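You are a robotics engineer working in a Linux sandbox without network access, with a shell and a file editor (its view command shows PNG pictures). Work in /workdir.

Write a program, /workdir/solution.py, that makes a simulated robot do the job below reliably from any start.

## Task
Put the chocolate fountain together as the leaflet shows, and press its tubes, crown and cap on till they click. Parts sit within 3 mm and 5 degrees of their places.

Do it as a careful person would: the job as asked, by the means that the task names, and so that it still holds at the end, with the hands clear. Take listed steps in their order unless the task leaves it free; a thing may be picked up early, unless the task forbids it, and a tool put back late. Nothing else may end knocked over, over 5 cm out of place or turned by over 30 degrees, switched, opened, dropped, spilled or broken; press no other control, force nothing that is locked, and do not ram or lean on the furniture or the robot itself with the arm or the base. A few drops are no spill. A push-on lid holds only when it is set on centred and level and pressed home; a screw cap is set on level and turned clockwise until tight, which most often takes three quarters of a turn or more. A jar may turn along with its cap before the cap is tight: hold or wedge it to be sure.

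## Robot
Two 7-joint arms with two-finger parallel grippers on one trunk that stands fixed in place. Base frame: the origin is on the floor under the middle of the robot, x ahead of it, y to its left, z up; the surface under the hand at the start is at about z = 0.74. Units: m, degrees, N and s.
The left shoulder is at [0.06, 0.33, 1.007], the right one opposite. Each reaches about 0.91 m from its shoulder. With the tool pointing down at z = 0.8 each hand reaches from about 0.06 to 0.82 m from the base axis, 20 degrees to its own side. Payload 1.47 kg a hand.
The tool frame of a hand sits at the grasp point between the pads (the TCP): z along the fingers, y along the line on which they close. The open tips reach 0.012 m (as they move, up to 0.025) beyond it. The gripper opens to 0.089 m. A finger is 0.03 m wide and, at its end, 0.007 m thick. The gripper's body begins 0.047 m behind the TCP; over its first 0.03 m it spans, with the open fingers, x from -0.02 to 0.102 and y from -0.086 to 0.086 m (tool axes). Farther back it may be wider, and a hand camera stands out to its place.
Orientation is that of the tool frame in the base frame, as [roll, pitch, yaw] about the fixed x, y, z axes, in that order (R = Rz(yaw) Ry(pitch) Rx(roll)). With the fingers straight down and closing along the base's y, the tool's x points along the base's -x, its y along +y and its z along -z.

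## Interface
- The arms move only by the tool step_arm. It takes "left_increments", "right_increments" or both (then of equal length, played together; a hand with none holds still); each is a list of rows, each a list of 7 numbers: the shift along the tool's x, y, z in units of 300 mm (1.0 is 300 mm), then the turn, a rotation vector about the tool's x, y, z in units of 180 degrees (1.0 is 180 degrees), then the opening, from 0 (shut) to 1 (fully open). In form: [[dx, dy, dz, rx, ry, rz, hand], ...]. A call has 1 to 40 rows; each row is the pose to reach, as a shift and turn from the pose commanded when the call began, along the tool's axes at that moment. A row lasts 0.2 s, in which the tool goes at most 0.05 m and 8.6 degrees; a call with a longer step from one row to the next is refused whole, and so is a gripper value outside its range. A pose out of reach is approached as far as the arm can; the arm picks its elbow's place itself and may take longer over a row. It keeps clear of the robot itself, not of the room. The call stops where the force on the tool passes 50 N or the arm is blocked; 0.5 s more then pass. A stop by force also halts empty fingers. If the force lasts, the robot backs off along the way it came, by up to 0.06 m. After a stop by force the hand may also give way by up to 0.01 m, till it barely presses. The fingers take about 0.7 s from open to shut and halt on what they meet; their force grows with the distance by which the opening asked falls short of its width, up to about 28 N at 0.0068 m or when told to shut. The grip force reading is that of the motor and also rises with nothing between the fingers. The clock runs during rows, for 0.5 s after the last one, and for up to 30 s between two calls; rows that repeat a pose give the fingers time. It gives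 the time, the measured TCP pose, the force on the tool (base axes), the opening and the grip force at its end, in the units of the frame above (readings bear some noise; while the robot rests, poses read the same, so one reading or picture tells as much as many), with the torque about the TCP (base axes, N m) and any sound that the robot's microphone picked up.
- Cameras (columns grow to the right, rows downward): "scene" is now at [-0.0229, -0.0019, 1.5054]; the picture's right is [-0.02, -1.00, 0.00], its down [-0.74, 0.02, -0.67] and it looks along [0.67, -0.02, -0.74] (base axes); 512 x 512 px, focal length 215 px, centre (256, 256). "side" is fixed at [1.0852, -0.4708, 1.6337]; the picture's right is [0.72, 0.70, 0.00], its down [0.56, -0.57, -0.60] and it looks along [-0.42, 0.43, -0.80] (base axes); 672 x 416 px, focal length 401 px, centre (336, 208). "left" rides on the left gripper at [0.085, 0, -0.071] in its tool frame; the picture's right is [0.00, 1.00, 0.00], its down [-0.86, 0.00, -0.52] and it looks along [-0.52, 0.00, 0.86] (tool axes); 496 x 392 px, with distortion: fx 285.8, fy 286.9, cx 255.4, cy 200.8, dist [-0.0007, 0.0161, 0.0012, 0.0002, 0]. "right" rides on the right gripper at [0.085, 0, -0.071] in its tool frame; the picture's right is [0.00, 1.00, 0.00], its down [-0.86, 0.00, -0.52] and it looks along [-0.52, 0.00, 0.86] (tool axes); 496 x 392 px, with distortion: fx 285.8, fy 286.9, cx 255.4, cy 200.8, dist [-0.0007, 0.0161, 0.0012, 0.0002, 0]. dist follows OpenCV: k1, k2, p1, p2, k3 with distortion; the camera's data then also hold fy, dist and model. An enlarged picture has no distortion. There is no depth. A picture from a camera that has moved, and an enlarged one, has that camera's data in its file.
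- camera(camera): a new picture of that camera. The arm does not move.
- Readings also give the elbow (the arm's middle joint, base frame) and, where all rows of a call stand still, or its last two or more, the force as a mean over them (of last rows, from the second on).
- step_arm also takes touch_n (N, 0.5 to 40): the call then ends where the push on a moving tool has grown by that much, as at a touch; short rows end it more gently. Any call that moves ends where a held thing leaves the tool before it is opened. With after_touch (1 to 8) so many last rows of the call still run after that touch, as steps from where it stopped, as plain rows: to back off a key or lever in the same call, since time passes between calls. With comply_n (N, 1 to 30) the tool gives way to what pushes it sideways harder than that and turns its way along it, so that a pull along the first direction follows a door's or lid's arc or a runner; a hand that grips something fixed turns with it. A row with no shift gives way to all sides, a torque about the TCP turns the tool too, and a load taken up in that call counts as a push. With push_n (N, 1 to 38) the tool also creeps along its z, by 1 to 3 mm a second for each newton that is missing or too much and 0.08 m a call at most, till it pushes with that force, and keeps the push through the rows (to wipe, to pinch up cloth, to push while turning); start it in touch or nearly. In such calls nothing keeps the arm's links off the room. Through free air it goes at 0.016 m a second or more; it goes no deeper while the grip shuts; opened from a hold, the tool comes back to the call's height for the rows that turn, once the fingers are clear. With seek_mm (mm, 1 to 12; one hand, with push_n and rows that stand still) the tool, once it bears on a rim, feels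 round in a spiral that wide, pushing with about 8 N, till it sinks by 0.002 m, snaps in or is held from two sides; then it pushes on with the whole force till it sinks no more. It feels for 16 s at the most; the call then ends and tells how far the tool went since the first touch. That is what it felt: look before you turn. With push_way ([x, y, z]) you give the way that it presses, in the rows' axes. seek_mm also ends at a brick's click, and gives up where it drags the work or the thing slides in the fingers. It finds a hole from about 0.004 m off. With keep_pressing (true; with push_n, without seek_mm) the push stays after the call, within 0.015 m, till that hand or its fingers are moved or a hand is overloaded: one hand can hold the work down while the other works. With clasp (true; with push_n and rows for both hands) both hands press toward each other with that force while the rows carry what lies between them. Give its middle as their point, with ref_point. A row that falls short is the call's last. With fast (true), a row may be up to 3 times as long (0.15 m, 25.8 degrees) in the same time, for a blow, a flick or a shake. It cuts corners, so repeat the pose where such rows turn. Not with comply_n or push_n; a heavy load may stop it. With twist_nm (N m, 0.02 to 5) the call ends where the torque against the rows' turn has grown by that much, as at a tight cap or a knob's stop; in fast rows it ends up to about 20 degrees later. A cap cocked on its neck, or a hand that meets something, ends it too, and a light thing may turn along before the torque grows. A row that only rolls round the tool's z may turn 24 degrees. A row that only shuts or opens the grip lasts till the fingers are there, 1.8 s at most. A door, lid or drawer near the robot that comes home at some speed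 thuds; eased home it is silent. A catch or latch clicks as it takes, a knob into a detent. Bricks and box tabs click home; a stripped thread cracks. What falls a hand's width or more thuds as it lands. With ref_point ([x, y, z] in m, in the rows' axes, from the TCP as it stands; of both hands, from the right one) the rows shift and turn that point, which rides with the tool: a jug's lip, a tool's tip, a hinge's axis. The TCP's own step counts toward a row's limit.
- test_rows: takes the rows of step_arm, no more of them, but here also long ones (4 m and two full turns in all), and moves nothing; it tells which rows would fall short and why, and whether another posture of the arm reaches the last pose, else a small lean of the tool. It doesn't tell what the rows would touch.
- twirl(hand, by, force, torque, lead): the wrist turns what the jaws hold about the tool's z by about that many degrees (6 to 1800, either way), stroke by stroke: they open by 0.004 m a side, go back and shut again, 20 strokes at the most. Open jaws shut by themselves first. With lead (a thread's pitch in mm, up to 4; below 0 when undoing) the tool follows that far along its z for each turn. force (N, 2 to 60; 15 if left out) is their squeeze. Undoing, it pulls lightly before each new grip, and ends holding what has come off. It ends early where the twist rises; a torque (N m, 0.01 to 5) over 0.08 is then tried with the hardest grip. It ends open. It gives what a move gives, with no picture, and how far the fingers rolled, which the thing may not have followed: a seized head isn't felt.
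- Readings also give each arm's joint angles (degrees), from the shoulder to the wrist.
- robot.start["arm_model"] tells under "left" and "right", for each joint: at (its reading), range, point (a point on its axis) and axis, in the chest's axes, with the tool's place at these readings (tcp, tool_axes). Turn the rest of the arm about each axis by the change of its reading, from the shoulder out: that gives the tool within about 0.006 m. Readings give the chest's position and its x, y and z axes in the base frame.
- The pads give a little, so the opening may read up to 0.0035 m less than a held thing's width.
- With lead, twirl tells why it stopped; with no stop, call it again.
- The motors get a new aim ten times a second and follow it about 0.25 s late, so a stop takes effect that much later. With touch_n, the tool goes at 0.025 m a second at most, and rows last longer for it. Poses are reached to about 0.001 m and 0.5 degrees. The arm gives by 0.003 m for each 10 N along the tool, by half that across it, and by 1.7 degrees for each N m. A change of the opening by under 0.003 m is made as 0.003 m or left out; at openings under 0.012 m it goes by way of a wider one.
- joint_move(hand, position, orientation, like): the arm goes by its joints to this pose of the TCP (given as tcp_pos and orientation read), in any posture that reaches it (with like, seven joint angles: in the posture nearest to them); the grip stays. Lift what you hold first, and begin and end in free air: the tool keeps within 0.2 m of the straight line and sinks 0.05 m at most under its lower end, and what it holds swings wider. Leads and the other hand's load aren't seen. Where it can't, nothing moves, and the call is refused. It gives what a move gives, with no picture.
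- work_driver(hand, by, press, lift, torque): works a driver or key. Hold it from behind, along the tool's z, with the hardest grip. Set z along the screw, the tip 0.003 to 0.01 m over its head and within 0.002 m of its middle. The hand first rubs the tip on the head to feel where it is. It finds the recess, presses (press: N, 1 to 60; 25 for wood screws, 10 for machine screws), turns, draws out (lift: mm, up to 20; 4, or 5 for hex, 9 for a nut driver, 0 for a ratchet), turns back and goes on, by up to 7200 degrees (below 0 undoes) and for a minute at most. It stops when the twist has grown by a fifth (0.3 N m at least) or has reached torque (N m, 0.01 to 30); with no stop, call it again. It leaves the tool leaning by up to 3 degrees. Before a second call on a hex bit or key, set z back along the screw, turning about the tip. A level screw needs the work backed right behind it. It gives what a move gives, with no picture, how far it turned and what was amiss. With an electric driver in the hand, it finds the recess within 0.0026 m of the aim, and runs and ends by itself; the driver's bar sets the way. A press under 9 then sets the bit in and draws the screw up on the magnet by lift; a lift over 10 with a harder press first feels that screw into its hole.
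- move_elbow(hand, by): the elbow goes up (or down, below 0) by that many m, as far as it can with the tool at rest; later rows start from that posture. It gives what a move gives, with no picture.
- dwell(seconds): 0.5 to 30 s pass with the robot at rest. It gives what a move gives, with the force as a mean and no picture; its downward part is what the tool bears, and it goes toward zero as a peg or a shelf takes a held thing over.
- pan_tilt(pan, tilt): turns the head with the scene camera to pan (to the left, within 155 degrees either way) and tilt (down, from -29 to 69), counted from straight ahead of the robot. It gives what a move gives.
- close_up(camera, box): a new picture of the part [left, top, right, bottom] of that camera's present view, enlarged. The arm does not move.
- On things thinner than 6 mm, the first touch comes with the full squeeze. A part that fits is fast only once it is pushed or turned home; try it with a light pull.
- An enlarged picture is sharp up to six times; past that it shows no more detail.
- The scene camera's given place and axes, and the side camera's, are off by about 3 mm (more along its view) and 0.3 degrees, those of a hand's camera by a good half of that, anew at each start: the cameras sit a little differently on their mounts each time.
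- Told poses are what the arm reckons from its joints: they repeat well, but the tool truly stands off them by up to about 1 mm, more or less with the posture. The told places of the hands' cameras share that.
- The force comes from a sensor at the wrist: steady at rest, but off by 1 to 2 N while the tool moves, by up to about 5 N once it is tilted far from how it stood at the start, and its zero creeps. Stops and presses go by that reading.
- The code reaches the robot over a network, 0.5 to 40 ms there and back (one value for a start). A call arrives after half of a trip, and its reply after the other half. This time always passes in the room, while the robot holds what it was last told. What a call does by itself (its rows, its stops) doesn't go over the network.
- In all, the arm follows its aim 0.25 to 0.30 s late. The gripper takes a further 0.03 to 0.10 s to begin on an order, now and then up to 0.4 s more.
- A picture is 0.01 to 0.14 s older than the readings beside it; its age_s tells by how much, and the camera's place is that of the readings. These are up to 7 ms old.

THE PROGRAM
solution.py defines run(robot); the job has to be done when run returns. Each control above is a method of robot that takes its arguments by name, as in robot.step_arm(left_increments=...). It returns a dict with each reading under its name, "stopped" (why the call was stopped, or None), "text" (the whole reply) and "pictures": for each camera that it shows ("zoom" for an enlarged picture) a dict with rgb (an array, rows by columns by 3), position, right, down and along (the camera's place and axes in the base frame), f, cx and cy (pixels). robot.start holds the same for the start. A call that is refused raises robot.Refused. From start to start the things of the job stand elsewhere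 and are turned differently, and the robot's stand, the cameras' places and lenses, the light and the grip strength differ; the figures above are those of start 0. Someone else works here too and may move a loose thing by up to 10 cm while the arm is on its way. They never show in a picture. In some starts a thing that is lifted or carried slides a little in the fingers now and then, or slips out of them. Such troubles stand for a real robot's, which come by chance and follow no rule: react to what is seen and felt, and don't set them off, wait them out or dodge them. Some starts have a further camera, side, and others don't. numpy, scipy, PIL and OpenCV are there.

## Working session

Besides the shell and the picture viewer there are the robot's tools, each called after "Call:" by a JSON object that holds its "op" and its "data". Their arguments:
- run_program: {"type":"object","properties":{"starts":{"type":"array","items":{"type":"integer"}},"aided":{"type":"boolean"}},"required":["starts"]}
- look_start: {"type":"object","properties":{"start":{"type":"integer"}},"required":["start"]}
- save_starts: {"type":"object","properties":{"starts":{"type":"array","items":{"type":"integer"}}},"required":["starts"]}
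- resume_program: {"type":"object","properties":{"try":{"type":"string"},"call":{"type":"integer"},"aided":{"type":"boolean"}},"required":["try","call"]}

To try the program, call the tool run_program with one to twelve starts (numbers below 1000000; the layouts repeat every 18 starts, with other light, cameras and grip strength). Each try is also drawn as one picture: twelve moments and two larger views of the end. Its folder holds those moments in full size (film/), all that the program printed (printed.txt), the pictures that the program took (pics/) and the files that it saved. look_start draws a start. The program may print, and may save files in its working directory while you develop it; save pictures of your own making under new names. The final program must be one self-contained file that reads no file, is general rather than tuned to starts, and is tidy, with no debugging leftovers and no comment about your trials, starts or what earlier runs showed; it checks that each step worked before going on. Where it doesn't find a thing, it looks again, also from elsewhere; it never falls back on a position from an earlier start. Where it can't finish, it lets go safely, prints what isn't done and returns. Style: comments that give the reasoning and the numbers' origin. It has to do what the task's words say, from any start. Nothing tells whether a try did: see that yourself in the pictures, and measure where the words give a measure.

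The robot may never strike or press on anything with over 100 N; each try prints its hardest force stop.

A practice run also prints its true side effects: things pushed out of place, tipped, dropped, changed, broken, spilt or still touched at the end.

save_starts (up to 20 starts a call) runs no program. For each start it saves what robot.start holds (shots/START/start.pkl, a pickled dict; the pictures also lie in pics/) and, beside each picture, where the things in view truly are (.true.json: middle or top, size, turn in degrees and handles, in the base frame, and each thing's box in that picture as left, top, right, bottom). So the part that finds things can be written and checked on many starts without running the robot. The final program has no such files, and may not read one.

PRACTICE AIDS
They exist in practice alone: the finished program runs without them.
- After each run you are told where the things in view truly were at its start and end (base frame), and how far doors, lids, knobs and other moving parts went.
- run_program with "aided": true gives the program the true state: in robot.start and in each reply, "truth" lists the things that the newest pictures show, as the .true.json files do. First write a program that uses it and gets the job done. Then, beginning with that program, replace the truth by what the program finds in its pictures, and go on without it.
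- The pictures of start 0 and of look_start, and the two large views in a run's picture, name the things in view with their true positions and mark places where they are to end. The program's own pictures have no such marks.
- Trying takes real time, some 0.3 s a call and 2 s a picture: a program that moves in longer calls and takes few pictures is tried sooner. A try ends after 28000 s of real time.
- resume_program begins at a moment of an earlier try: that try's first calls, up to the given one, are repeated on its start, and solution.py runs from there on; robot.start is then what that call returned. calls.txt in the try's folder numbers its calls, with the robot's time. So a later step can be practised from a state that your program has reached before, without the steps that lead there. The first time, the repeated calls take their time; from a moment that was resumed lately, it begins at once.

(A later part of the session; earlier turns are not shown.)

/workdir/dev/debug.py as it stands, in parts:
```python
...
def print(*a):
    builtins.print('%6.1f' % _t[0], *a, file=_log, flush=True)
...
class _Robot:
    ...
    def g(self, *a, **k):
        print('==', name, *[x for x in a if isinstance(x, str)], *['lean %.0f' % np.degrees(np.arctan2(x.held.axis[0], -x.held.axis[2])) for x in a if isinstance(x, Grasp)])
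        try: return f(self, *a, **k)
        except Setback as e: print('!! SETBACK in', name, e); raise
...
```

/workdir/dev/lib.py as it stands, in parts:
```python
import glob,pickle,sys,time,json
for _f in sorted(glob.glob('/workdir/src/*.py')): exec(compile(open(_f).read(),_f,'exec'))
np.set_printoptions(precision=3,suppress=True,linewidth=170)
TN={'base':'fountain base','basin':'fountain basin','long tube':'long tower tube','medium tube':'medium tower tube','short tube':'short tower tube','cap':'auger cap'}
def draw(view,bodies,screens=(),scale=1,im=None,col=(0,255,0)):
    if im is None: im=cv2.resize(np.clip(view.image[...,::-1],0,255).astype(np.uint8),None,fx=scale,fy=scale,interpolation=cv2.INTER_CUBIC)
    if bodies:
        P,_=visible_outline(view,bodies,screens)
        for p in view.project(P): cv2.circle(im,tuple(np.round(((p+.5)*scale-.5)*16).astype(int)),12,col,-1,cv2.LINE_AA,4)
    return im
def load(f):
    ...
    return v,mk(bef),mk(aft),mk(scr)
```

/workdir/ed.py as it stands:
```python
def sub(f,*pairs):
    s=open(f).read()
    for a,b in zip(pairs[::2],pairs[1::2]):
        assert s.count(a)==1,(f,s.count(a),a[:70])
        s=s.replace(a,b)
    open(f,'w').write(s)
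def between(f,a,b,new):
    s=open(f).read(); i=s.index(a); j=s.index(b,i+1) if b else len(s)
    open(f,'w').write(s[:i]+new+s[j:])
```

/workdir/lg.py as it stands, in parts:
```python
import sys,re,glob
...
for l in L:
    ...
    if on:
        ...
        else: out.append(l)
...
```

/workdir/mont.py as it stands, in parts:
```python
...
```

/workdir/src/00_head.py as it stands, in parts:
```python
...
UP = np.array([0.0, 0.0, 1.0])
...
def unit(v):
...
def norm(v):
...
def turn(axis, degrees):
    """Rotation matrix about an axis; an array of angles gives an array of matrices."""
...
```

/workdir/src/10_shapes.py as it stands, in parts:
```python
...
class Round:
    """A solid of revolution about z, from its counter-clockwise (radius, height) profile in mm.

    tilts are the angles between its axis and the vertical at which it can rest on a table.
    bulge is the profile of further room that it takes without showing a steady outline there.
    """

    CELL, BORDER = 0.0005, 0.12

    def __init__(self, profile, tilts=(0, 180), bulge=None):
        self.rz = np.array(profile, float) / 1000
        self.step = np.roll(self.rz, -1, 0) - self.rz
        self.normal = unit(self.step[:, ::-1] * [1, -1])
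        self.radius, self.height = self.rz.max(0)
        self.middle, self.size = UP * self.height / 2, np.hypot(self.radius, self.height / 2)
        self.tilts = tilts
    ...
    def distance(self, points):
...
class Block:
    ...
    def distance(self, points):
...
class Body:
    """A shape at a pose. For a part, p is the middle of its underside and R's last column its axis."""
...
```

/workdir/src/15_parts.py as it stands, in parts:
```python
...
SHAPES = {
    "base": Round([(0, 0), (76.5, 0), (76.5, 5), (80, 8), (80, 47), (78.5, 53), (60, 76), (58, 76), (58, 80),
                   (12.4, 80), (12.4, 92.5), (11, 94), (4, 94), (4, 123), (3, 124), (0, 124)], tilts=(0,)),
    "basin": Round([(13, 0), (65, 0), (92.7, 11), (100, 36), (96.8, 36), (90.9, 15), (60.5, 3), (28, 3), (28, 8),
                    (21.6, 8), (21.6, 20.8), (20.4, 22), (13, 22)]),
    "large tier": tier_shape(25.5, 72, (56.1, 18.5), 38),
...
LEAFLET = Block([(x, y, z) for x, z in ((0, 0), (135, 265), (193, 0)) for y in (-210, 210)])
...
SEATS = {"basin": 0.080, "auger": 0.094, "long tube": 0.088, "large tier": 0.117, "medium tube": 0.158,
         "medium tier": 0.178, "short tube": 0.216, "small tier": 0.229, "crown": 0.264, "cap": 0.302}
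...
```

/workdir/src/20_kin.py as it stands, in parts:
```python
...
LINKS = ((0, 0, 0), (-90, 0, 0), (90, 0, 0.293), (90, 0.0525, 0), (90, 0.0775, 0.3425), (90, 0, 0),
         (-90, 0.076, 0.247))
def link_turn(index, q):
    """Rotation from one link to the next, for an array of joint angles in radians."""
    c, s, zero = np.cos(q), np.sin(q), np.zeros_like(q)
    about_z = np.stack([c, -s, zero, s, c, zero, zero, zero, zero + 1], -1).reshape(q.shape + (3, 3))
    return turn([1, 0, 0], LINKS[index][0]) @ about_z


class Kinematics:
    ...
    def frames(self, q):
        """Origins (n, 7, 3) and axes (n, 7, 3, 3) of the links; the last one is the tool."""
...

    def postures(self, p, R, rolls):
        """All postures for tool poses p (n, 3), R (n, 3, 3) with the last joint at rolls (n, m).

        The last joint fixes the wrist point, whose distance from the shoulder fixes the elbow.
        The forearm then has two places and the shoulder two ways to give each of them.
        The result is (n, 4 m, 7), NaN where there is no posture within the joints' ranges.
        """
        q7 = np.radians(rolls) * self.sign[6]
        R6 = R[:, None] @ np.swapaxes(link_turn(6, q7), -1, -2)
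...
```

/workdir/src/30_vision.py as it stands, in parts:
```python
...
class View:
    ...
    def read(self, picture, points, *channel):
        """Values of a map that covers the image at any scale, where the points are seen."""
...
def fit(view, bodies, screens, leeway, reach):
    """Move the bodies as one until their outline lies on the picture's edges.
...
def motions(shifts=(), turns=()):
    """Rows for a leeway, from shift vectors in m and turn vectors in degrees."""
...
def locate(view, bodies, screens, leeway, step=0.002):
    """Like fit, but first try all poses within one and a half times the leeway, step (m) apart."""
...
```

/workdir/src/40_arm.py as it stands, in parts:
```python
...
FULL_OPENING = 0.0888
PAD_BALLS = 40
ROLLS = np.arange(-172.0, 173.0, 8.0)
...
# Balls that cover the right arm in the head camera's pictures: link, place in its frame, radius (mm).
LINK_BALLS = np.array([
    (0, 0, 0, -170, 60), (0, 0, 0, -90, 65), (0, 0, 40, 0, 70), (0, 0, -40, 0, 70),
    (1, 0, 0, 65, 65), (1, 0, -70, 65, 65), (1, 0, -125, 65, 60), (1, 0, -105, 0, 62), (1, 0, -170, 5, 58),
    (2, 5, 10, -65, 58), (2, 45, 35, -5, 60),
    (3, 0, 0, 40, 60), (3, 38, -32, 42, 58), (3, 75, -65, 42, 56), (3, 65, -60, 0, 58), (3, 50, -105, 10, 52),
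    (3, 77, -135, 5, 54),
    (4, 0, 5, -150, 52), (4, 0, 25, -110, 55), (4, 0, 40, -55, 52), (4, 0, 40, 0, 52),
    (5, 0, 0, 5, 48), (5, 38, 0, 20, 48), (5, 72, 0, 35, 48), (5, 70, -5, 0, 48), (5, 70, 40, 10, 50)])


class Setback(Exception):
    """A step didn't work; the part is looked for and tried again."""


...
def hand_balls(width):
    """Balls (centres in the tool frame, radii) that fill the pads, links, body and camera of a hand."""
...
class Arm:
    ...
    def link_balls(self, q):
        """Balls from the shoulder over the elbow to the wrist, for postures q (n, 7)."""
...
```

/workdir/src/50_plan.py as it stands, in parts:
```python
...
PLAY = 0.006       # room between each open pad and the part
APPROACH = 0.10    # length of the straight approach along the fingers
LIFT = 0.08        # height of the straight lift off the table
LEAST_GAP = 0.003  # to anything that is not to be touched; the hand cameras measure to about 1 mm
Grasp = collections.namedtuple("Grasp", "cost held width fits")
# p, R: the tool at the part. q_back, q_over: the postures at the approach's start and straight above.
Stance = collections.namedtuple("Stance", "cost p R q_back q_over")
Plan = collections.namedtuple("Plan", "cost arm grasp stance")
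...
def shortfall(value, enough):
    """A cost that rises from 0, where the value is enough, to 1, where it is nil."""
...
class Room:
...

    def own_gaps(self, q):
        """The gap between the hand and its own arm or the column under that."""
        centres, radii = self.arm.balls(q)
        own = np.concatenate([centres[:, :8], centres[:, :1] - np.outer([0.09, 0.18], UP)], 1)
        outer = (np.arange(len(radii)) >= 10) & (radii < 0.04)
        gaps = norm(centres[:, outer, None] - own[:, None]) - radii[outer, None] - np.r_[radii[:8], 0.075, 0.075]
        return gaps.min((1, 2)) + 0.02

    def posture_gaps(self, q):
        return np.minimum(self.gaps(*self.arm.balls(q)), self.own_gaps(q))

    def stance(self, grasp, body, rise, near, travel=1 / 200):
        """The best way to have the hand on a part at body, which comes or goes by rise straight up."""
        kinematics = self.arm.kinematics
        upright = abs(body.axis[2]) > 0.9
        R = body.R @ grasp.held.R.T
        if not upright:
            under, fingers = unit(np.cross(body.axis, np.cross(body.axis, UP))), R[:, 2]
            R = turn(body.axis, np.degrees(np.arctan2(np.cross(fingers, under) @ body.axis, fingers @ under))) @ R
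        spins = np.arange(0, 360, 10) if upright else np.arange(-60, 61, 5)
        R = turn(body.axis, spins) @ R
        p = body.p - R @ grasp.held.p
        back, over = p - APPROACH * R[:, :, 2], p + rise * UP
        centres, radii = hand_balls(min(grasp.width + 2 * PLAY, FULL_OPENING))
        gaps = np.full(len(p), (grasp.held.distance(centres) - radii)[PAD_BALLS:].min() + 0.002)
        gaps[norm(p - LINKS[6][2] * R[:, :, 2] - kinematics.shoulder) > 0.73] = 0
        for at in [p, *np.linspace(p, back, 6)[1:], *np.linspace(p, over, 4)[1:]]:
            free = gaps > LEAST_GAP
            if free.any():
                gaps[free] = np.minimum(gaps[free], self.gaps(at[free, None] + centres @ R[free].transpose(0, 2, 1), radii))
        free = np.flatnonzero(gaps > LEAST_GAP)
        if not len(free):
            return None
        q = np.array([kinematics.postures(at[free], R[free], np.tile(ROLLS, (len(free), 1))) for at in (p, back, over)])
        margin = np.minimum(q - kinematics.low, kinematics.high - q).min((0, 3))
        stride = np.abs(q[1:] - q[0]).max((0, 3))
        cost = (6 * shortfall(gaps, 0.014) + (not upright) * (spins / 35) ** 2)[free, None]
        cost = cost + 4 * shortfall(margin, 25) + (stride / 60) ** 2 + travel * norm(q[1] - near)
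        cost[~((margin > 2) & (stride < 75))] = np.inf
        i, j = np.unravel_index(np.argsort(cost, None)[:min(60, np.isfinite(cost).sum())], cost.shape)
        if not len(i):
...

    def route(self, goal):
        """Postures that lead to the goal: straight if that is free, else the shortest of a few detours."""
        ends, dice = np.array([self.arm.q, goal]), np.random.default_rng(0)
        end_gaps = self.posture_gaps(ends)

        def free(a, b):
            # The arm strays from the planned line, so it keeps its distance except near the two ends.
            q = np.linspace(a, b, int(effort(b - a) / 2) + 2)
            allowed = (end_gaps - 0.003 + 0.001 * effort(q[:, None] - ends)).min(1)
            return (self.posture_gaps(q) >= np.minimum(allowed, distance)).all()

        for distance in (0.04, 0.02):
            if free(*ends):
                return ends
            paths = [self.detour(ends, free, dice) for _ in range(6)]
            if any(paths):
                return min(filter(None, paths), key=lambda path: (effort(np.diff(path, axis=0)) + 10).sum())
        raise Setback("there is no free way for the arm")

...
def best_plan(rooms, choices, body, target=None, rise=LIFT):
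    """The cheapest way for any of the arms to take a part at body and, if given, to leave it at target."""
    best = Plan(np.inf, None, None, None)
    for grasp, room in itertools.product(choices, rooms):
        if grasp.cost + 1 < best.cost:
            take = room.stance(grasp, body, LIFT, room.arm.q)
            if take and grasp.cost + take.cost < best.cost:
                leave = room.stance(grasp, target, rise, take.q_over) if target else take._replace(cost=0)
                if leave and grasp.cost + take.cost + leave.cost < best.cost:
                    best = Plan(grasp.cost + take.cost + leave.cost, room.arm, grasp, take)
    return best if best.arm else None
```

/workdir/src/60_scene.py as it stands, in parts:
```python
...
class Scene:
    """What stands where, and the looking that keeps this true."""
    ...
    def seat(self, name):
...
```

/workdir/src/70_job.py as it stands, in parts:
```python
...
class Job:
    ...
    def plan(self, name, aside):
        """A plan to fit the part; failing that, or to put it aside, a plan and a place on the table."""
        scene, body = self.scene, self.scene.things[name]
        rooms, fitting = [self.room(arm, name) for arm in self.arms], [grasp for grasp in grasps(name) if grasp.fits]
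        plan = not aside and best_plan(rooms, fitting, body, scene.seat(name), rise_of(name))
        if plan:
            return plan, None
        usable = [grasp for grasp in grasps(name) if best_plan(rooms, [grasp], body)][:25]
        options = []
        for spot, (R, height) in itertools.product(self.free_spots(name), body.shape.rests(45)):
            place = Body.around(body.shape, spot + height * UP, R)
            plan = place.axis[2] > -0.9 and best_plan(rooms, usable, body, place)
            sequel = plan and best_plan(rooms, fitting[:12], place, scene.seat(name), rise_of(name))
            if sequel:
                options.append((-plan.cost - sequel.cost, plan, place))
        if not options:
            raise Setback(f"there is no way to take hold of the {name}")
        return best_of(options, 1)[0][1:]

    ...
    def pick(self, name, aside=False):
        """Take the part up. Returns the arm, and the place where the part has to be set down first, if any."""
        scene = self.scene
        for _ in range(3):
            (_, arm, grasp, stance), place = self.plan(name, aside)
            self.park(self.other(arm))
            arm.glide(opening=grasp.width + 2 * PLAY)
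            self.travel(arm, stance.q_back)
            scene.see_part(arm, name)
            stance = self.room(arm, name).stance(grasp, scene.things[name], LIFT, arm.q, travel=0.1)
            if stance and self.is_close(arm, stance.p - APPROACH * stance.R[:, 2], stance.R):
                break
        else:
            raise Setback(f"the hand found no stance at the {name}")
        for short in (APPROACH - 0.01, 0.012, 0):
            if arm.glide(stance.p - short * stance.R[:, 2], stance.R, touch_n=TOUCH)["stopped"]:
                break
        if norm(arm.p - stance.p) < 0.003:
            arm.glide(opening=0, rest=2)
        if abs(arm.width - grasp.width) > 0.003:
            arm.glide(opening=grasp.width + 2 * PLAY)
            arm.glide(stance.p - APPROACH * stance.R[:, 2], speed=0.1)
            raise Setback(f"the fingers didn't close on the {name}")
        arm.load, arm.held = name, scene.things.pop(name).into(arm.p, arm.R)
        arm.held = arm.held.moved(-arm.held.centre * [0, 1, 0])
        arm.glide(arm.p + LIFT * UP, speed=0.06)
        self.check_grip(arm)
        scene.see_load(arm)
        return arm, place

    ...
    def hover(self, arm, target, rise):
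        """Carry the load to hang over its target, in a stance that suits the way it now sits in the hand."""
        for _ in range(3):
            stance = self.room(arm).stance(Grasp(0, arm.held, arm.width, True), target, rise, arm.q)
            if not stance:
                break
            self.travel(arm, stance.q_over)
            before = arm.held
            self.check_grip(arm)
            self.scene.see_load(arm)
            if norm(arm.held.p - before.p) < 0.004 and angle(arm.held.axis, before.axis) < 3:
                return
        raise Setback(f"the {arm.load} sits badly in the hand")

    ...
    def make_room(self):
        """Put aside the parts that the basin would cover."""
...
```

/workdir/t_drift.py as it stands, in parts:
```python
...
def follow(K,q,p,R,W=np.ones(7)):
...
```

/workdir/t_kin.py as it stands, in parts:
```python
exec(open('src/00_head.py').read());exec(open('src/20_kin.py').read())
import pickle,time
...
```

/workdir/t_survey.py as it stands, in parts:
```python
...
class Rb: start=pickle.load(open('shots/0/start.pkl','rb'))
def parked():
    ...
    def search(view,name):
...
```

View /workdir/pics/m.png

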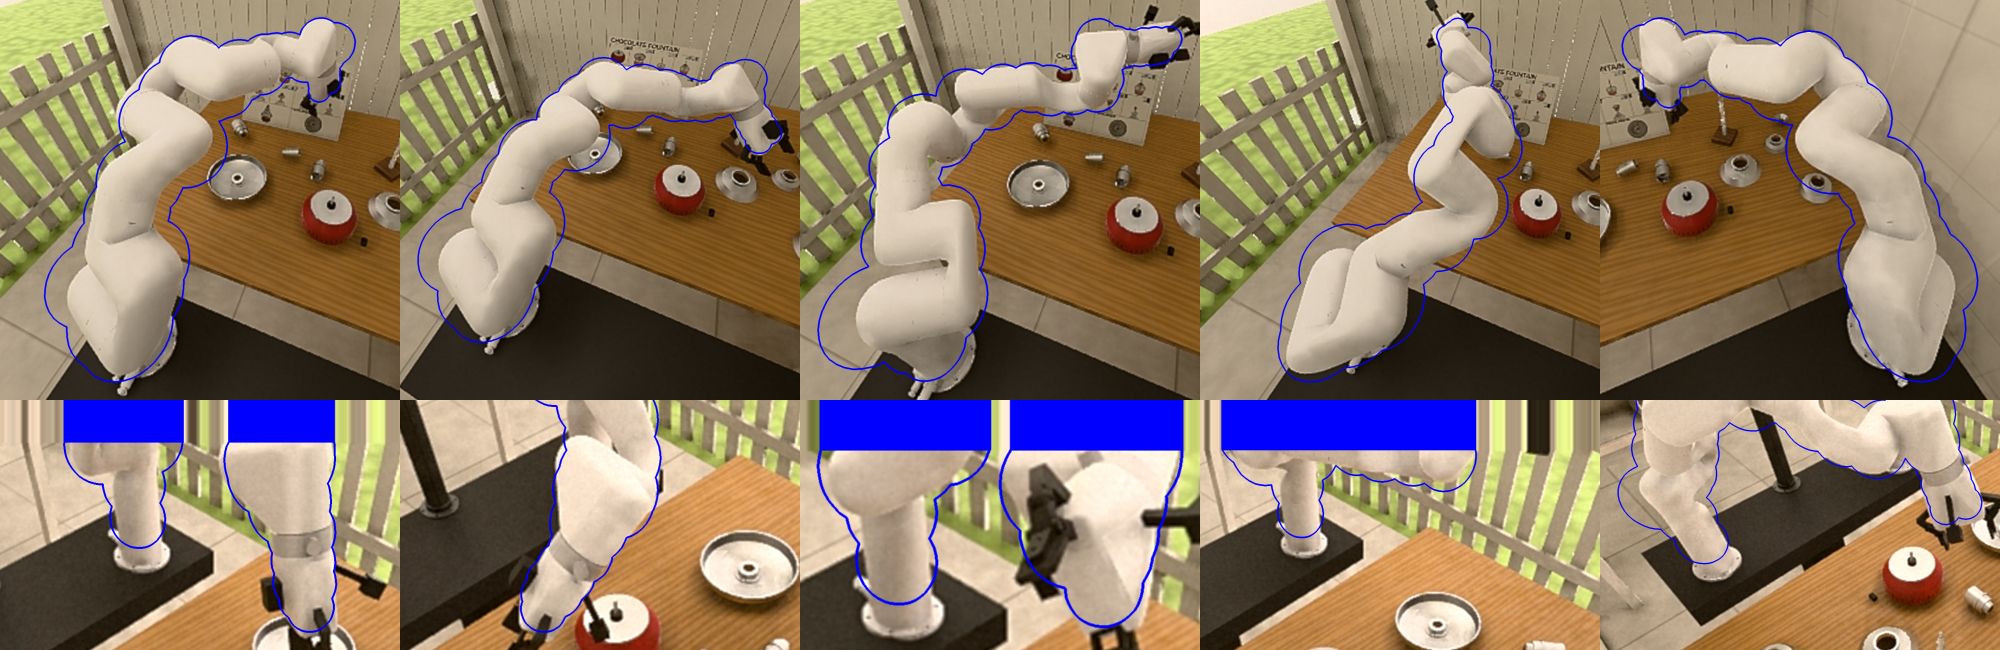

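```bash
cd /workdir && python3 - <<'E'
from ed import *
between('src/40_arm.py','LINK_BALLS = np.array','\n\nclass Setback','''LINK_BALLS = np.array([
    (0, 0, 0, -170, 60), (0, 0, 0, -90, 65), (0, 0, 0, 0, 70),
    (1, 0, 0, 55, 65), (1, 0, -90, 60, 65), (1, 0, -105, 0, 62), (1, 0, -165, 20, 62),
    (2, 5, 10, -65, 58), (2, 45, 25, -5, 64),
    (3, 0, 0, 40, 60), (3, 38, -32, 42, 58), (3, 28, -65, 35, 56), (3, 75, -65, 42, 56), (3, 60, -55, 0, 58),
    (3, 55, -115, 25, 56), (3, 77, -135, 5, 54),
    (4, 0, 5, -150, 52), (4, 0, 25, -110, 55), (4, 0, 40, -55, 52), (4, 0, 40, 0, 52),
    (5, 0, 0, 0, 48), (5, 36, 0, -20, 48), (5, 72, 0, -35, 48), (5, 70, -5, 0, 48), (5, 70, 40, -10, 50)])
''')
sub('src/10_shapes.py','0.0005, 0.12','0.0005, 0.13')
sub('src/20_kin.py','''    c, s, zero = np.cos(q), np.sin(q), np.zeros_like(q)
    about_z = np.stack([c, -s, zero, s, c, zero, zero, zero, zero + 1], -1).reshape(q.shape + (3, 3))
    return turn([1, 0, 0], LINKS[index][0]) @ about_z
''','''    twist = np.full_like(q, np.radians(LINKS[index][0]))
    c, s, ct, st = np.cos(q), np.sin(q), np.cos(twist), np.sin(twist)
    return np.stack([c, -s, 0 * c, ct * s, ct * c, -st, st * s, st * c, ct], -1).reshape(q.shape + (3, 3))
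''','''    def postures(self''','''    def follow(self, q, p, R):
        """The postures (5, n, 7) on straight moves from q to the poses p, R.

        On such moves the robot turns its joints as little as it can, which foretells the elbow to 4 mm.
        """
        path = []
        for share in (1 / 4, 1 / 3, 1 / 2, 1, 1):
            origins, axes = self.frames(q)
            hinges = axes[..., 2] * self.sign[:, None]
            slopes = np.concatenate([np.cross(hinges, origins[:, -1:] - origins), hinges], -1)
            error = np.hstack([p - origins[:, -1], np.cross(axes[:, -1], R, axis=1).sum(-1) / 2])
            normal = slopes.transpose(0, 2, 1) @ slopes + 1e-5 * np.eye(6)
            q = q + share * np.degrees(slopes @ np.linalg.solve(normal, error[..., None]))[..., 0]
            path.append(q)
        return np.array(path)

    def postures(self''')
sub('src/50_plan.py','''# p, R: the tool at the part. q_back, q_over: the postures at the approach's start and straight above.
Stance = collections.namedtuple("Stance", "cost p R q_back q_over")''','''# p, R: the tool at the part. first, last: the postures before and after the straight moves there.
Stance = collections.namedtuple("Stance", "cost p R first last")''')
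between('src/50_plan.py','    def own_gaps(','    def route(','''    def own_gaps(self, q):
        """The gap between the hand with its load and its own arm up to the elbow."""
        centres, radii = self.arm.balls(q)
        inner, outer = np.flatnonzero(LINK_BALLS[:, 0] < 4), np.arange(len(LINK_BALLS), len(radii), 3)
        gaps = norm(centres[:, outer, None] - centres[:, None, inner]) - radii[outer, None] - radii[inner]
        return gaps.min((1, 2))

    def posture_gaps(self, q):
        return np.minimum(self.gaps(*self.arm.balls(q)), self.own_gaps(q))

    def poses(self, grasp, body, rise):
        """The tool's free poses round the part's axis, with their costs."""
        upright = abs(body.axis[2]) > 0.9
        R = body.R @ grasp.held.R.T
        if not upright:
            under, fingers = unit(np.cross(body.axis, np.cross(body.axis, UP))), R[:, 2]
            R = turn(body.axis, np.degrees(np.arctan2(np.cross(fingers, under) @ body.axis, fingers @ under))) @ R
        spins = np.arange(0, 360, 10) if upright else np.arange(-60, 61, 5)
        R = turn(body.axis, spins) @ R
        p = body.p - R @ grasp.held.p
        centres, radii = hand_balls(min(grasp.width + 2 * PLAY, FULL_OPENING))
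        gaps = np.full(len(p), (grasp.held.distance(centres) - radii)[PAD_BALLS:].min() + 0.002)
        gaps[norm(p - LINKS[6][2] * R[:, :, 2] - self.arm.kinematics.shoulder) > 0.73] = 0
        for at in [*np.linspace(p, p - APPROACH * R[:, :, 2], 6), *np.linspace(p, p + rise * UP, 4)[1:]]:
            free = gaps > LEAST_GAP
            if free.any():
                balls = at[free, None] + centres @ R[free].transpose(0, 2, 1)
                gaps[free] = np.minimum(gaps[free], self.gaps(balls, radii))
        free = gaps > LEAST_GAP
        return (6 * shortfall(gaps, 0.014) + (not upright) * (spins / 35) ** 2)[free], p[free], R[free]

    def strain(self, q):
        """The cost of joints near their ends or turning far, for n moves given as postures (m, n, 7)."""
        margin = np.minimum(q - self.arm.kinematics.low, self.arm.kinematics.high - q).min((0, -1))
        stride = np.ptp(q, axis=0).max(-1)
        return np.where((margin > 4) & (stride < 75), 4 * shortfall(margin, 25) + (stride / 60) ** 2, np.inf)

    def stance(self, grasp, body, near, drop=None, travel=1 / 200):
        """The best way to take a part at body, or to bring it there from drop above and leave it."""
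        kinematics = self.arm.kinematics
        cost, p, R = self.poses(grasp, body, drop or LIFT)
        if not len(p):
            return None
        way = [p - APPROACH * R[:, :, 2], p, p + (drop or LIFT) * UP][::-1 if drop else 1]
        # Sift the postures as if the last joint kept still, then follow the best ones as the robot would.
        q = np.array([kinematics.postures(at, R, np.tile(ROLLS, (len(p), 1))) for at in way])
        cost = cost[:, None] + travel * norm(q[0] - near)
        rough = cost + self.strain(q)
        i, j = np.unravel_index(np.argsort(rough, None)[:min(80, np.isfinite(rough).sum())], rough.shape)
        if not len(i):
            return None
        q = q[:1, i, j]
        for at in way[1:]:
            q = np.concatenate([q, kinematics.follow(q[-1], at[i], R[i])])
        some = q[[0, 2, 5, 7, 10]].reshape(-1, 7)
        room = np.minimum(self.gaps(*self.arm.link_balls(some)), self.own_gaps(some)).reshape(5, -1).min(0)
        cost = np.where(room > 0.02, cost[i, j] + self.strain(q) + 9 * shortfall(room, 0.06), np.inf)
        k = cost.argmin()
        return Stance(cost[k], p[i[k]], R[i[k]], q[0, k], q[-1, k]) if np.isfinite(cost[k]) else None

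''')
sub('src/50_plan.py',"room.stance(grasp, body, LIFT, room.arm.q)","room.stance(grasp, body, room.arm.q)","room.stance(grasp, target, rise, take.q_over)","room.stance(grasp, target, take.last, rise)")
s=open('src/70_job.py').read().replace('q_back','first').replace('q_over','first').replace('target, rise, arm.q)','target, arm.q, rise)').replace('scene.things[name], LIFT, arm.q, travel','scene.things[name], arm.q, travel').replace('fitting[:12]','fitting')
open('src/70_job.py','w').write(s)
E
cat > t_plan.py <<'E'
import sys; args=sys.argv[1:]; sys.argv=['x']
exec(open('t_survey.py').read().split("if __name__")[0])
def job_of(st):
    job=Job(Rb); job.arms=parked(); job.scene=S=Scene(Rb,job.arms)
    F,S.table=pickle.load(open(f'pics/found_{st}.pkl','rb')); S.wall=S.table[0,1]-.14
    S.things={k:Body(SHAPES.get(k,LEAFLET),*v) for k,v in F.items()}; return job,S
def show(p): g=p.grasp; return '%s%.0f%s %.0f'%(p.arm.hand[0],np.degrees(np.arctan2(g.held.axis[0],-g.held.axis[2])),'' if g.fits else '*',p.cost)
if __name__=='__main__':
  for st in args:
    job,S=job_of(st); out=[]; t0=time.time()
    def pick(n,aside=False):
        t=time.time(); plan,place=job.plan(n,aside); out.append('%s %s%s%s'%(n[:3],show(plan),' ->%s%s'%(place.centre[:2].round(2),'up' if place.axis[2]>.9 else '') if place else '',' (%.0fs)'%(time.time()-t) if time.time()-t>8 else ''))
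        S.things[n]=place or S.seat(n); return None,place
    job.pick=pick; job.set_down=lambda *a:None
    try:
        job.make_room()
        for n in SEATS:
            if pick(n)[1]: pick(n)
    except Setback as e: out.append('!! %s'%e)
    print(int(st)%18,'%.0fs'%(time.time()-t0),'; '.join(out),flush=True)
E
cat > par.sh <<'E'
export OMP_NUM_THREADS=1 OPENBLAS_NUM_THREADS=1
python3 $1 108 110 112 114 116 118 120 122 124 > /tmp/a.txt 2>&1 &
python3 $1 109 111 113 115 117 119 121 123 125 > /tmp/b.txt 2>&1; wait; cat /tmp/a.txt /tmp/b.txt
E
sh par.sh t_plan.py
```

```text
0 40s bas l0 5; aug r-45 4; lon l-52 6; lar l-45 6; med l-82 7; med r-45 6; sho l-90 6; sma r0 5; cro r-45 5; cap r-45 9
2 35s bas l0 5; aug r-45 4; lon l-45 5; lar l-45 6; med l-82 7; med l-45 6; sho l-90 5; sma r-45 6; cro r-45 5; cap r-90 10
4 31s bas l0 5; aug l-45 4; lon l-60 6; lar l-45 6; med l-52 5; med r-45 6; sho l-90 5; sma r-38 6; cro r-45 5; cap r-105 11
6 89s bas l0 5; aug l-45 4; lon r75 9; lar r-52 6; med l-52 5; med r-45 6; sho l-90 6; sma r-45 6; cro r-45 5; cap r-98* 12 ->[0.38 0.19] (55s); cap r-82 9
8 39s bas l0 5; aug l-45 4; lon l-52 5; lar l-45 6; med r-82 10; med r-45 6; sho r-90 6; sma r-45 6; cro r-45 5; cap l-30 8 (8s)
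10 40s bas l0 5; aug r-45 4; lon r-60 7; lar r-45 6; med l-68 5; med r-45 6; sho l105 10; sma l0 5 (9s); cro r-45 5; cap r-90 9
12 32s bas r0 5; aug r-45 4; lon l-38 12; lar r-52 6; med l-52 5; med r-52 6; sho l-90 7; sma r-30 6; cro r-45 5; cap r-90 10
14 34s bas r0 5; aug r-45 4; lon r-90 9; lar r-52 6; med l-52 5; med r-45 6; sho l-90 5; sma r-30 6; cro r0 5; cap l-82 9
16 34s bas l0 5; aug r-45 4; lon r-52 5; lar l-45 6; med l-75 7; med r-45 6; sho l-90 6; sma r0 6; cro r-45 6; cap r-82 9
1 62s bas l0 5; aug r-45 4; lon r-45 12; lar l-45 6; med l90 7; med r-52 6; sho l-90 6; sma r-45 6; cro r-45 5; cap r128* 12 ->[0.45 0.18] (34s); cap l-82 9
3 32s bas l0 5; aug l-45 4; lon r-90 9; lar l-45 6; med l-75 5; med r-45 6; sho l-90 5; sma r-30 6; cro r-45 5 (10s); cap l-22 12
5 117s bas l0 5; aug l-45 4; lon l135* 6 ->[0.4  0.21] (74s); lon l-45 5; lar r-45 6; med l-82 10; med r-45 6; sho l-90 6; sma r-45 6; cro l-45 5 (9s); cap l-82 9
7 41s bas l0 5; aug l-45 4; lon r-60 7; lar r-45 6; med l-68 6; med r-45 6; sho l-90 6; sma r-45 6; cro r0 5; cap r-90 9
9 75s bas r0 5; aug r-45 4; lon l-60 6; lar r-52 6; med l-75 6; med r-52 6; sho l-90 6; sma r-45 6; cro r-45 5; cap l150* 12 ->[0.46 0.14] (38s); cap r-82 9
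11 90s cap r90* 8 ->[0.41 0.18] (57s); bas l0 5; aug r-45 4; lon r-52 6; lar l-45 6; med l-75 6; med r-45 6; sho l-105 11; sma r-45 6; cro r-45 5; cap r-82 10
13 42s bas l0 5; aug r-45 4; lon l-45 5; lar l-45 6; med l-45 5; med l-45 6; sho l-90 5; sma l-45 6; cro l-45 5; cap r-82 9
15 63s bas l0 5; aug l-45 4; lon l-90 8; lar l-45 6; med l-52 5; med r-52 6; sho l-90 6; sma r0 5; cro r0 5; cap r143* 14 ->[ 0.43 -0.19] (28s); cap l-90 10
17 36s bas l0 5; aug r-45 4; lon l-90 8; lar l-45 6; med l-68 5; med r-52 6; sho r-90 6; sma r0 5; cro r0 5; cap l-90 10
```

```bash
cd /workdir && cat > slides.py <<'E'
import sys,re,glob
for f in sorted(sum([glob.glob('runs/%s*/log.txt'%a) for a in sys.argv[1:]],[])):
    L=[l for l in open(f) if 'see_load' in l]; o=[]
    for a,b in zip(L[::2],L[1::2]):
        m=re.search(r'(v\d+) see_load (\w+) share (\S+) n \d+ shift \[(.*)\] turn (\S+)',b); s=[float(x) for x in m[4].split()]
        if max(map(abs,s))>1.5 or float(m[5])>1.5: o.append('%s %s %s/%s [%s] %s'%(m[1],m[2],a.split('share ')[1][1:4],m[3][1:],m[4],m[5]))
    print(f[5:-8],'; '.join(o))
E
python3 slides.py 012 016; python3 lg.py 016_7 'put cap' | cut -c1-150; grep -h "fountain_error" runs/016_start7/log.txt | cut -c9- | sed 's/fountain_error base share//; s/turn 0.0//' | tr '\n' ';'
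```

```text
012_start0 v16 auger .51/.58 [-4.3 -0.8 0.5] 2.1
012_start1 v16 auger .54/.61 [-9.7 -1.5 0.7] 4.6; v18 auger .56/.60 [4.3 -5.3 -1.0] 3.1; v20 auger .48/.60 [-4.4 5.6 -0.7] 4.5; v22 auger .54/.56 [1.8 -1.9 1.2] 2.7; v26 auger .58/.60 [0.2 -1.8 -0.2] 0.4; v28 auger .53/.55 [0.7 -0.7 1.2] 2.0; v87 crown .80/.80 [3.2 3.9 3.1] 0.6
012_start2 v18 auger .55/.68 [-3.3 7.6 0.1] 3.9; v26 auger .57/.60 [3.6 -1.0 -0.7] 1.3; v28 auger .59/.65 [-2.3 1.1 -0.9] 3.3; v31 longtube .75/.75 [1.7 -1.0 -0.3] 0.3; v51 mediumtube .47/.80 [-0.2 0.2 -0.0] 2.2; v62 mediumtier .78/.78 [1.8 0.7 -0.6] 0.2
012_start7 
016_start0 v16 auger .51/.54 [-9.2 -1.9 0.1] 4.9; v18 auger .53/.58 [0.9 -1.2 0.7] 2.1; v22 auger .49/.48 [0.2 0.7 0.9] 1.9; v51 mediumtube .60/.78 [-0.2 -0.5 0.9] 1.8
016_start3 
016_start4 
016_start7 v16 auger .54/.63 [-2.1 9.7 0.1] 5.2; v18 auger .57/.57 [2.1 -3.9 0.3] 3.1; v20 auger .61/.65 [-2.5 2.9 -0.8] 3.1; v22 auger .54/.57 [1.7 -1.7 1.2] 2.4
== put cap
#317 joint r dq 1 p [600.9 -3.5 969.4] F [1.3 0.5 -0.4] w 18.0 [-46 63 88 116 -92 35 -128] 
#318 joint r dq 1 p [417.3 28.5 1097.8] F [3.4 1.8 0.0] w 18.0 [-57 62 92 127 -126 -15 -123] 
 v100 see_load cap share 0.70 n 161 shift [0.1 -0.3 0.3] turn 0.0
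 v101 see_load cap share 0.69 n 161 shift [0.1 -0.3 0.2] turn 0.1
 v102 fountain_error base share 0.55 n 704 shift [0.5 0.8 0.1] turn 0.0
#321 r [5.4 -0.3 0.7] p [417.8 28.5 1092.4] F [3.3 1.5 0.2] w 18.0 
 v103 fountain_error base share 0.81 n 157 shift [0.7 0.0 0.9] turn 0.0
#323 r [8.0 -0.5 1.1] touch_n: 5 p [418.0 28.4 1084.1] F [3.5 1.8 0.0] w 18.0 
#324 r [7.7 -0.3 1.1] touch_n: 5 p [418.3 28.7 1076.1] F [3.1 1.6 0.2] w 18.0 
#325 r [17.7 0.0 2.1] touch_n: 5 p [419.6 28.1 1063.1] F [3.3 1.2 1.1] w 18.0 TOUCH
== press
#326 r [2.0 0.0 0.2] p [419.0 28.2 1063.0] F [2.8 1.3 4.4] w 18.0 
#327 r [2.0 0.1 0.2] p [418.7 28.1 1062.8] F [3.2 1.3 8.2] w 18.0 
#328 r [-3.2 -0.0 -0.4] p [418.3 28.2 1062.9] F [3.0 1.4 2.7] w 18.0 
== let_go
#329 r [0.0 0.0 0.0] p [418.4 28.2 1062.1] F [3.1 1.6 -0.1] w 30.0 
#330 r [-0.0 0.0 -100.0] p [401.4 -69.7 1074.8] F [3.0 1.7 0.1] w 30.0 
== press_down cap
#331 joint r dq 3 p [571.4 -170.7 893.8] F [0.9 0.3 -0.5] w 30.0 [-61 32 65 131 -97 -3 -122] 
#332 joint r dq 2 p [599.3 -433.7 901.2] F [-0.1 -0.8 -0.3] w 30.0 [-50 10 43 128 -65 28 -122] 
#333 joint r dq 2 p [471.1 -563.4 1050.0] F [-0.3 -0.4 0.0] w 30.0 [-39 -13 21 125 -33 57 -121] 
#334 joint r dq 2 p [332.9 -488.3 1154.4] F [-0.1 0.3 0.0] w 30.0 [-32 -38 1 122 1 85 -123] 
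#335 l [0.0 0.0 0.0] p [332.6 488.3 1154.9] F [0.2 -0.7 0.2] w 0.0 
#336 joint l dq 2 p [433.6 284.5 1199.5] F [0.1 -0.4 -0.1] w 0.0 [-47 -29 40 100 10 95 62] 
#337 joint l dq 0 p [421.9 48.4 1187.9] F [0.3 0.0 0.3] w 0.0 [-67 -23 82 78 23 104 60] 
#338 l [-0.6 0.1 84.6] touch_n: 3 p [421.1 47.8 1103.4] F [0.0 -0.1 0.1] w 0.0 
#339 l [1.1 0.0 9.1] touch_n: 3 p [422.7 49.4 1094.3] F [-0.1 -0.3 0.0] w 0.0 
#340 l [-1.2 0.2 10.0] touch_n: 3 p [421.7 47.7 1089.5] F [-0.1 -0.3 0.3] w 0.0 TOUCH
== press
#341 l [-0.0 0.0 2.0] p [421.9 48.5 1089.3] F [0.0 -0.5 3.8] w 0.0 
#342 l [-0.0 0.0 2.0] p [423.0 48.8 1089.5] F [-0.3 -0.7 7.5] w 0.0 
#343 l [-0.1 0.0 2.0] p [423.3 48.7 1089.4] F [-0.4 -0.5 10.8] w 0.0 
#344 l [-0.1 -0.0 2.0] p [423.7 48.1 1089.1] F [-0.6 -0.4 14.5] w 0.0 
#345 l [-0.1 -0.1 2.0] p [423.9 47.9 1089.0] F [-0.9 -0.3 18.3] w 0.0 
#346 l [-0.1 -0.1 2.0] p [424.1 47.7 1089.0] F [-1.6 -0.2 22.0] w 0.0 
#347 l [-0.2 -0.2 2.0] p [423.8 47.5 1088.8] F [-1.3 -0.1 25.4] w 0.0 
#348 l [-0.2 -0.2 2.0] p [423.2 47.8 1088.1] F [-1.3 -0.1 26.8] w 0.0 heard: snap
#349 l [0.1 0.2 -11.9] p [422.1 48.0 1088.0] F [0.0 -0.5 5.9] w 0.0 
#350 l [0.0 0.0 -10.0] p [421.1 48.4 1095.5] F [-0.1 -0.4 -0.2] w 0.0 
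#351 l [0.8 0.3 -92.8] p [421.3 48.0 1187.7] F [0.1 -0.5 -0.3] w 0.0 
#352 joint l dq 1 p [435.3 284.4 1195.0] F [0.4 -1.1 0.0] w 0.0 [-49 -30 42 100 11 95 61] 
#353 joint l dq 0 p [332.8 488.1 1155.1] F [-0.1 -0.8 0.2] w 0.0 [-30 -38 -0 122 -0 85 61] 

 v4  0.66 n 212 shift [1.7 2.8 0.0] ; v10  0.66 n 86 shift [0.3 -0.1 -1.9] ; v13  0.56 n 13 shift [0.8 0.2 -0.3] ; v23  0.73 n 317 shift [-0.2 0.6 -2.0] ; v24  0.82 n 172 shift [-0.3 -0.3 0.2] ; v34  0.69 n 362 shift [0.2 0.9 -2.3] ; v37  0.85 n 108 shift [-0.5 1.0 0.7] ; v43  0.72 n 509 shift [0.5 0.1 -1.7] ; v46  0.67 n 19 shift [-0.1 0.1 0.6] ; v52  0.73 n 547 shift [0.5 0.2 -1.2] ; v55  0.58 n 239 shift [0.1 -0.5 0.9] ; v61  0.70 n 669 shift [0.2 1.0 -1.0] ; v64  0.57 n 184 shift [-0.3 0.3 0.6] ; v70  0.69 n 573 shift [0.5 0.7 -0.6] ; v73  0.71 n 86 shift [0.1 -0.3 1.5] ; v79  0.64 n 707 shift [0.3 1.1 -0.5] ; v82  0.59 n 227 shift [-0.3 0.6 0.8] ; v88  0.58 n 642 shift [0.5 0.8 0.1] ; v91  0.48 n 283 shift [-0.0 0.1 0.5] ; v102  0.55 n 704 shift [0.5 0.8 0.1] ; v103  0.81 n 157 shift [0.7 0.0 0.9] ;
```

```bash
cd /workdir && python3 mont.py -c 3 -s 0.66 runs/016_start7/v015*.jpg runs/016_start7/v016*.jpg runs/016_start4/v014*.jpg runs/016_start7/v023*.jpg runs/016_start7/v010*.jpg runs/016_start7/v103*.jpg
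```

```text
(no output)
```

View /workdir/pics/m.png

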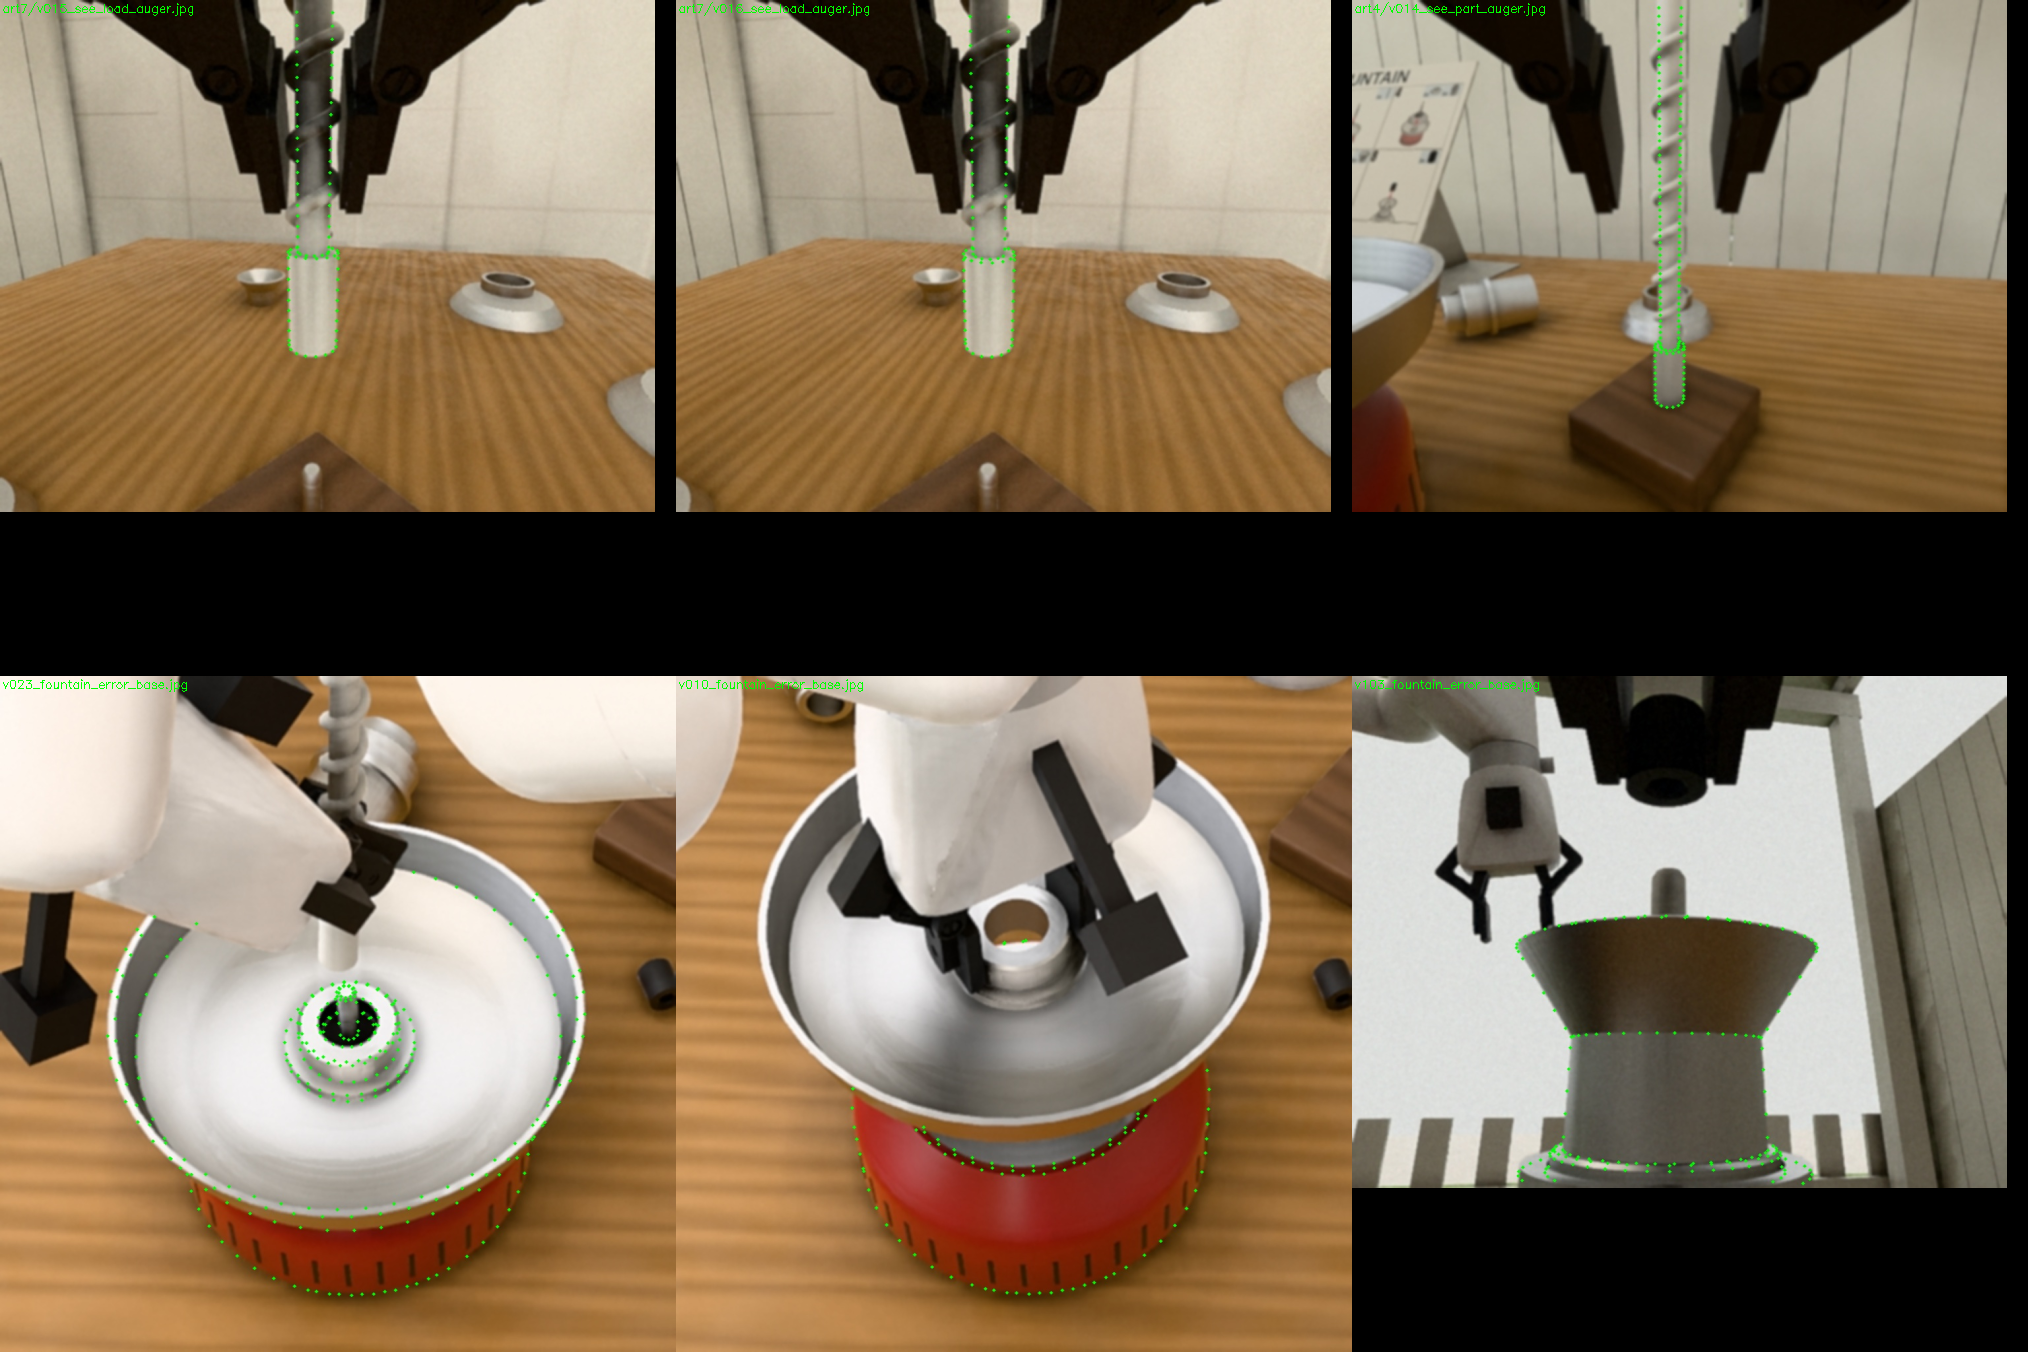

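```bash
cd /workdir && python3 - <<'E'
exec(open('dev/lib.py').read())
fs=['runs/016_start7/v015.pkl','runs/016_start0/v015.pkl','runs/012_start0/v015.pkl','runs/012_start1/v015.pkl','runs/012_start2/v017.pkl']
for r in (5,5.2,5.35,5.5,5.7):
    S=Round([(0, 30), (4.3, 30), (4.3, 0), (8.1, 0), (8.1, 33), (r, 33), (r, 208), (3.5, 208), (3.5, 218),(2.4, 219), (0, 219)]); o=[]
    for f in fs:
        v,(b,),_,scr=load(f); b=Body(S,b.p,b.R); y=v.axes[0]; x=np.cross(y,b.axis); A=np.array([x,y,b.axis])
        (s,),sh=locate(v,[b],scr,motions(np.diag([.002,.0007,.002])@A,np.diag([.5,.2,.5])@A),.0015)
        (t,),sh2=locate(v,[b],scr,motions(np.diag([.008,.0007,.008])@A,np.diag([.5,12,.5])@A),.0015)
        o.append('%.2f/%.2f %.1f'%(sh,sh2,np.degrees(t.axis@x)))
    for f in ['runs/016_start4/v014.pkl','runs/016_start7/v014.pkl']:
        v,_,(b,),scr=load(f); o.append('%.2f'%fit(v,[Body(S,b.p,b.R)],scr,motions(.003*np.eye(3)[:2]),.002)[1])
    print(r,' | '.join(o))
E
```

```text
5 0.55/0.63 -5.2 | 0.53/0.53 -0.7 | 0.51/0.53 -3.1 | 0.55/0.58 -4.4 | 0.55/0.64 -3.9 | 0.36 | 0.49
5.2 0.64/0.65 -3.5 | 0.58/0.58 -1.3 | 0.56/0.57 -0.6 | 0.64/0.65 -1.9 | 0.69/0.69 -1.4 | 0.44 | 0.60
5.35 0.66/0.66 0.2 | 0.60/0.59 0.3 | 0.58/0.61 0.7 | 0.68/0.69 -0.3 | 0.70/0.70 -0.0 | 0.51 | 0.61
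5.5 0.63/0.64 1.1 | 0.62/0.63 1.4 | 0.62/0.62 1.8 | 0.67/0.69 0.8 | 0.70/0.69 1.4 | 0.52 | 0.58
5.7 0.57/0.65 3.0 | 0.57/0.68 2.9 | 0.58/0.63 2.6 | 0.66/0.72 2.5 | 0.62/0.72 3.1 | 0.51 | 0.51
```

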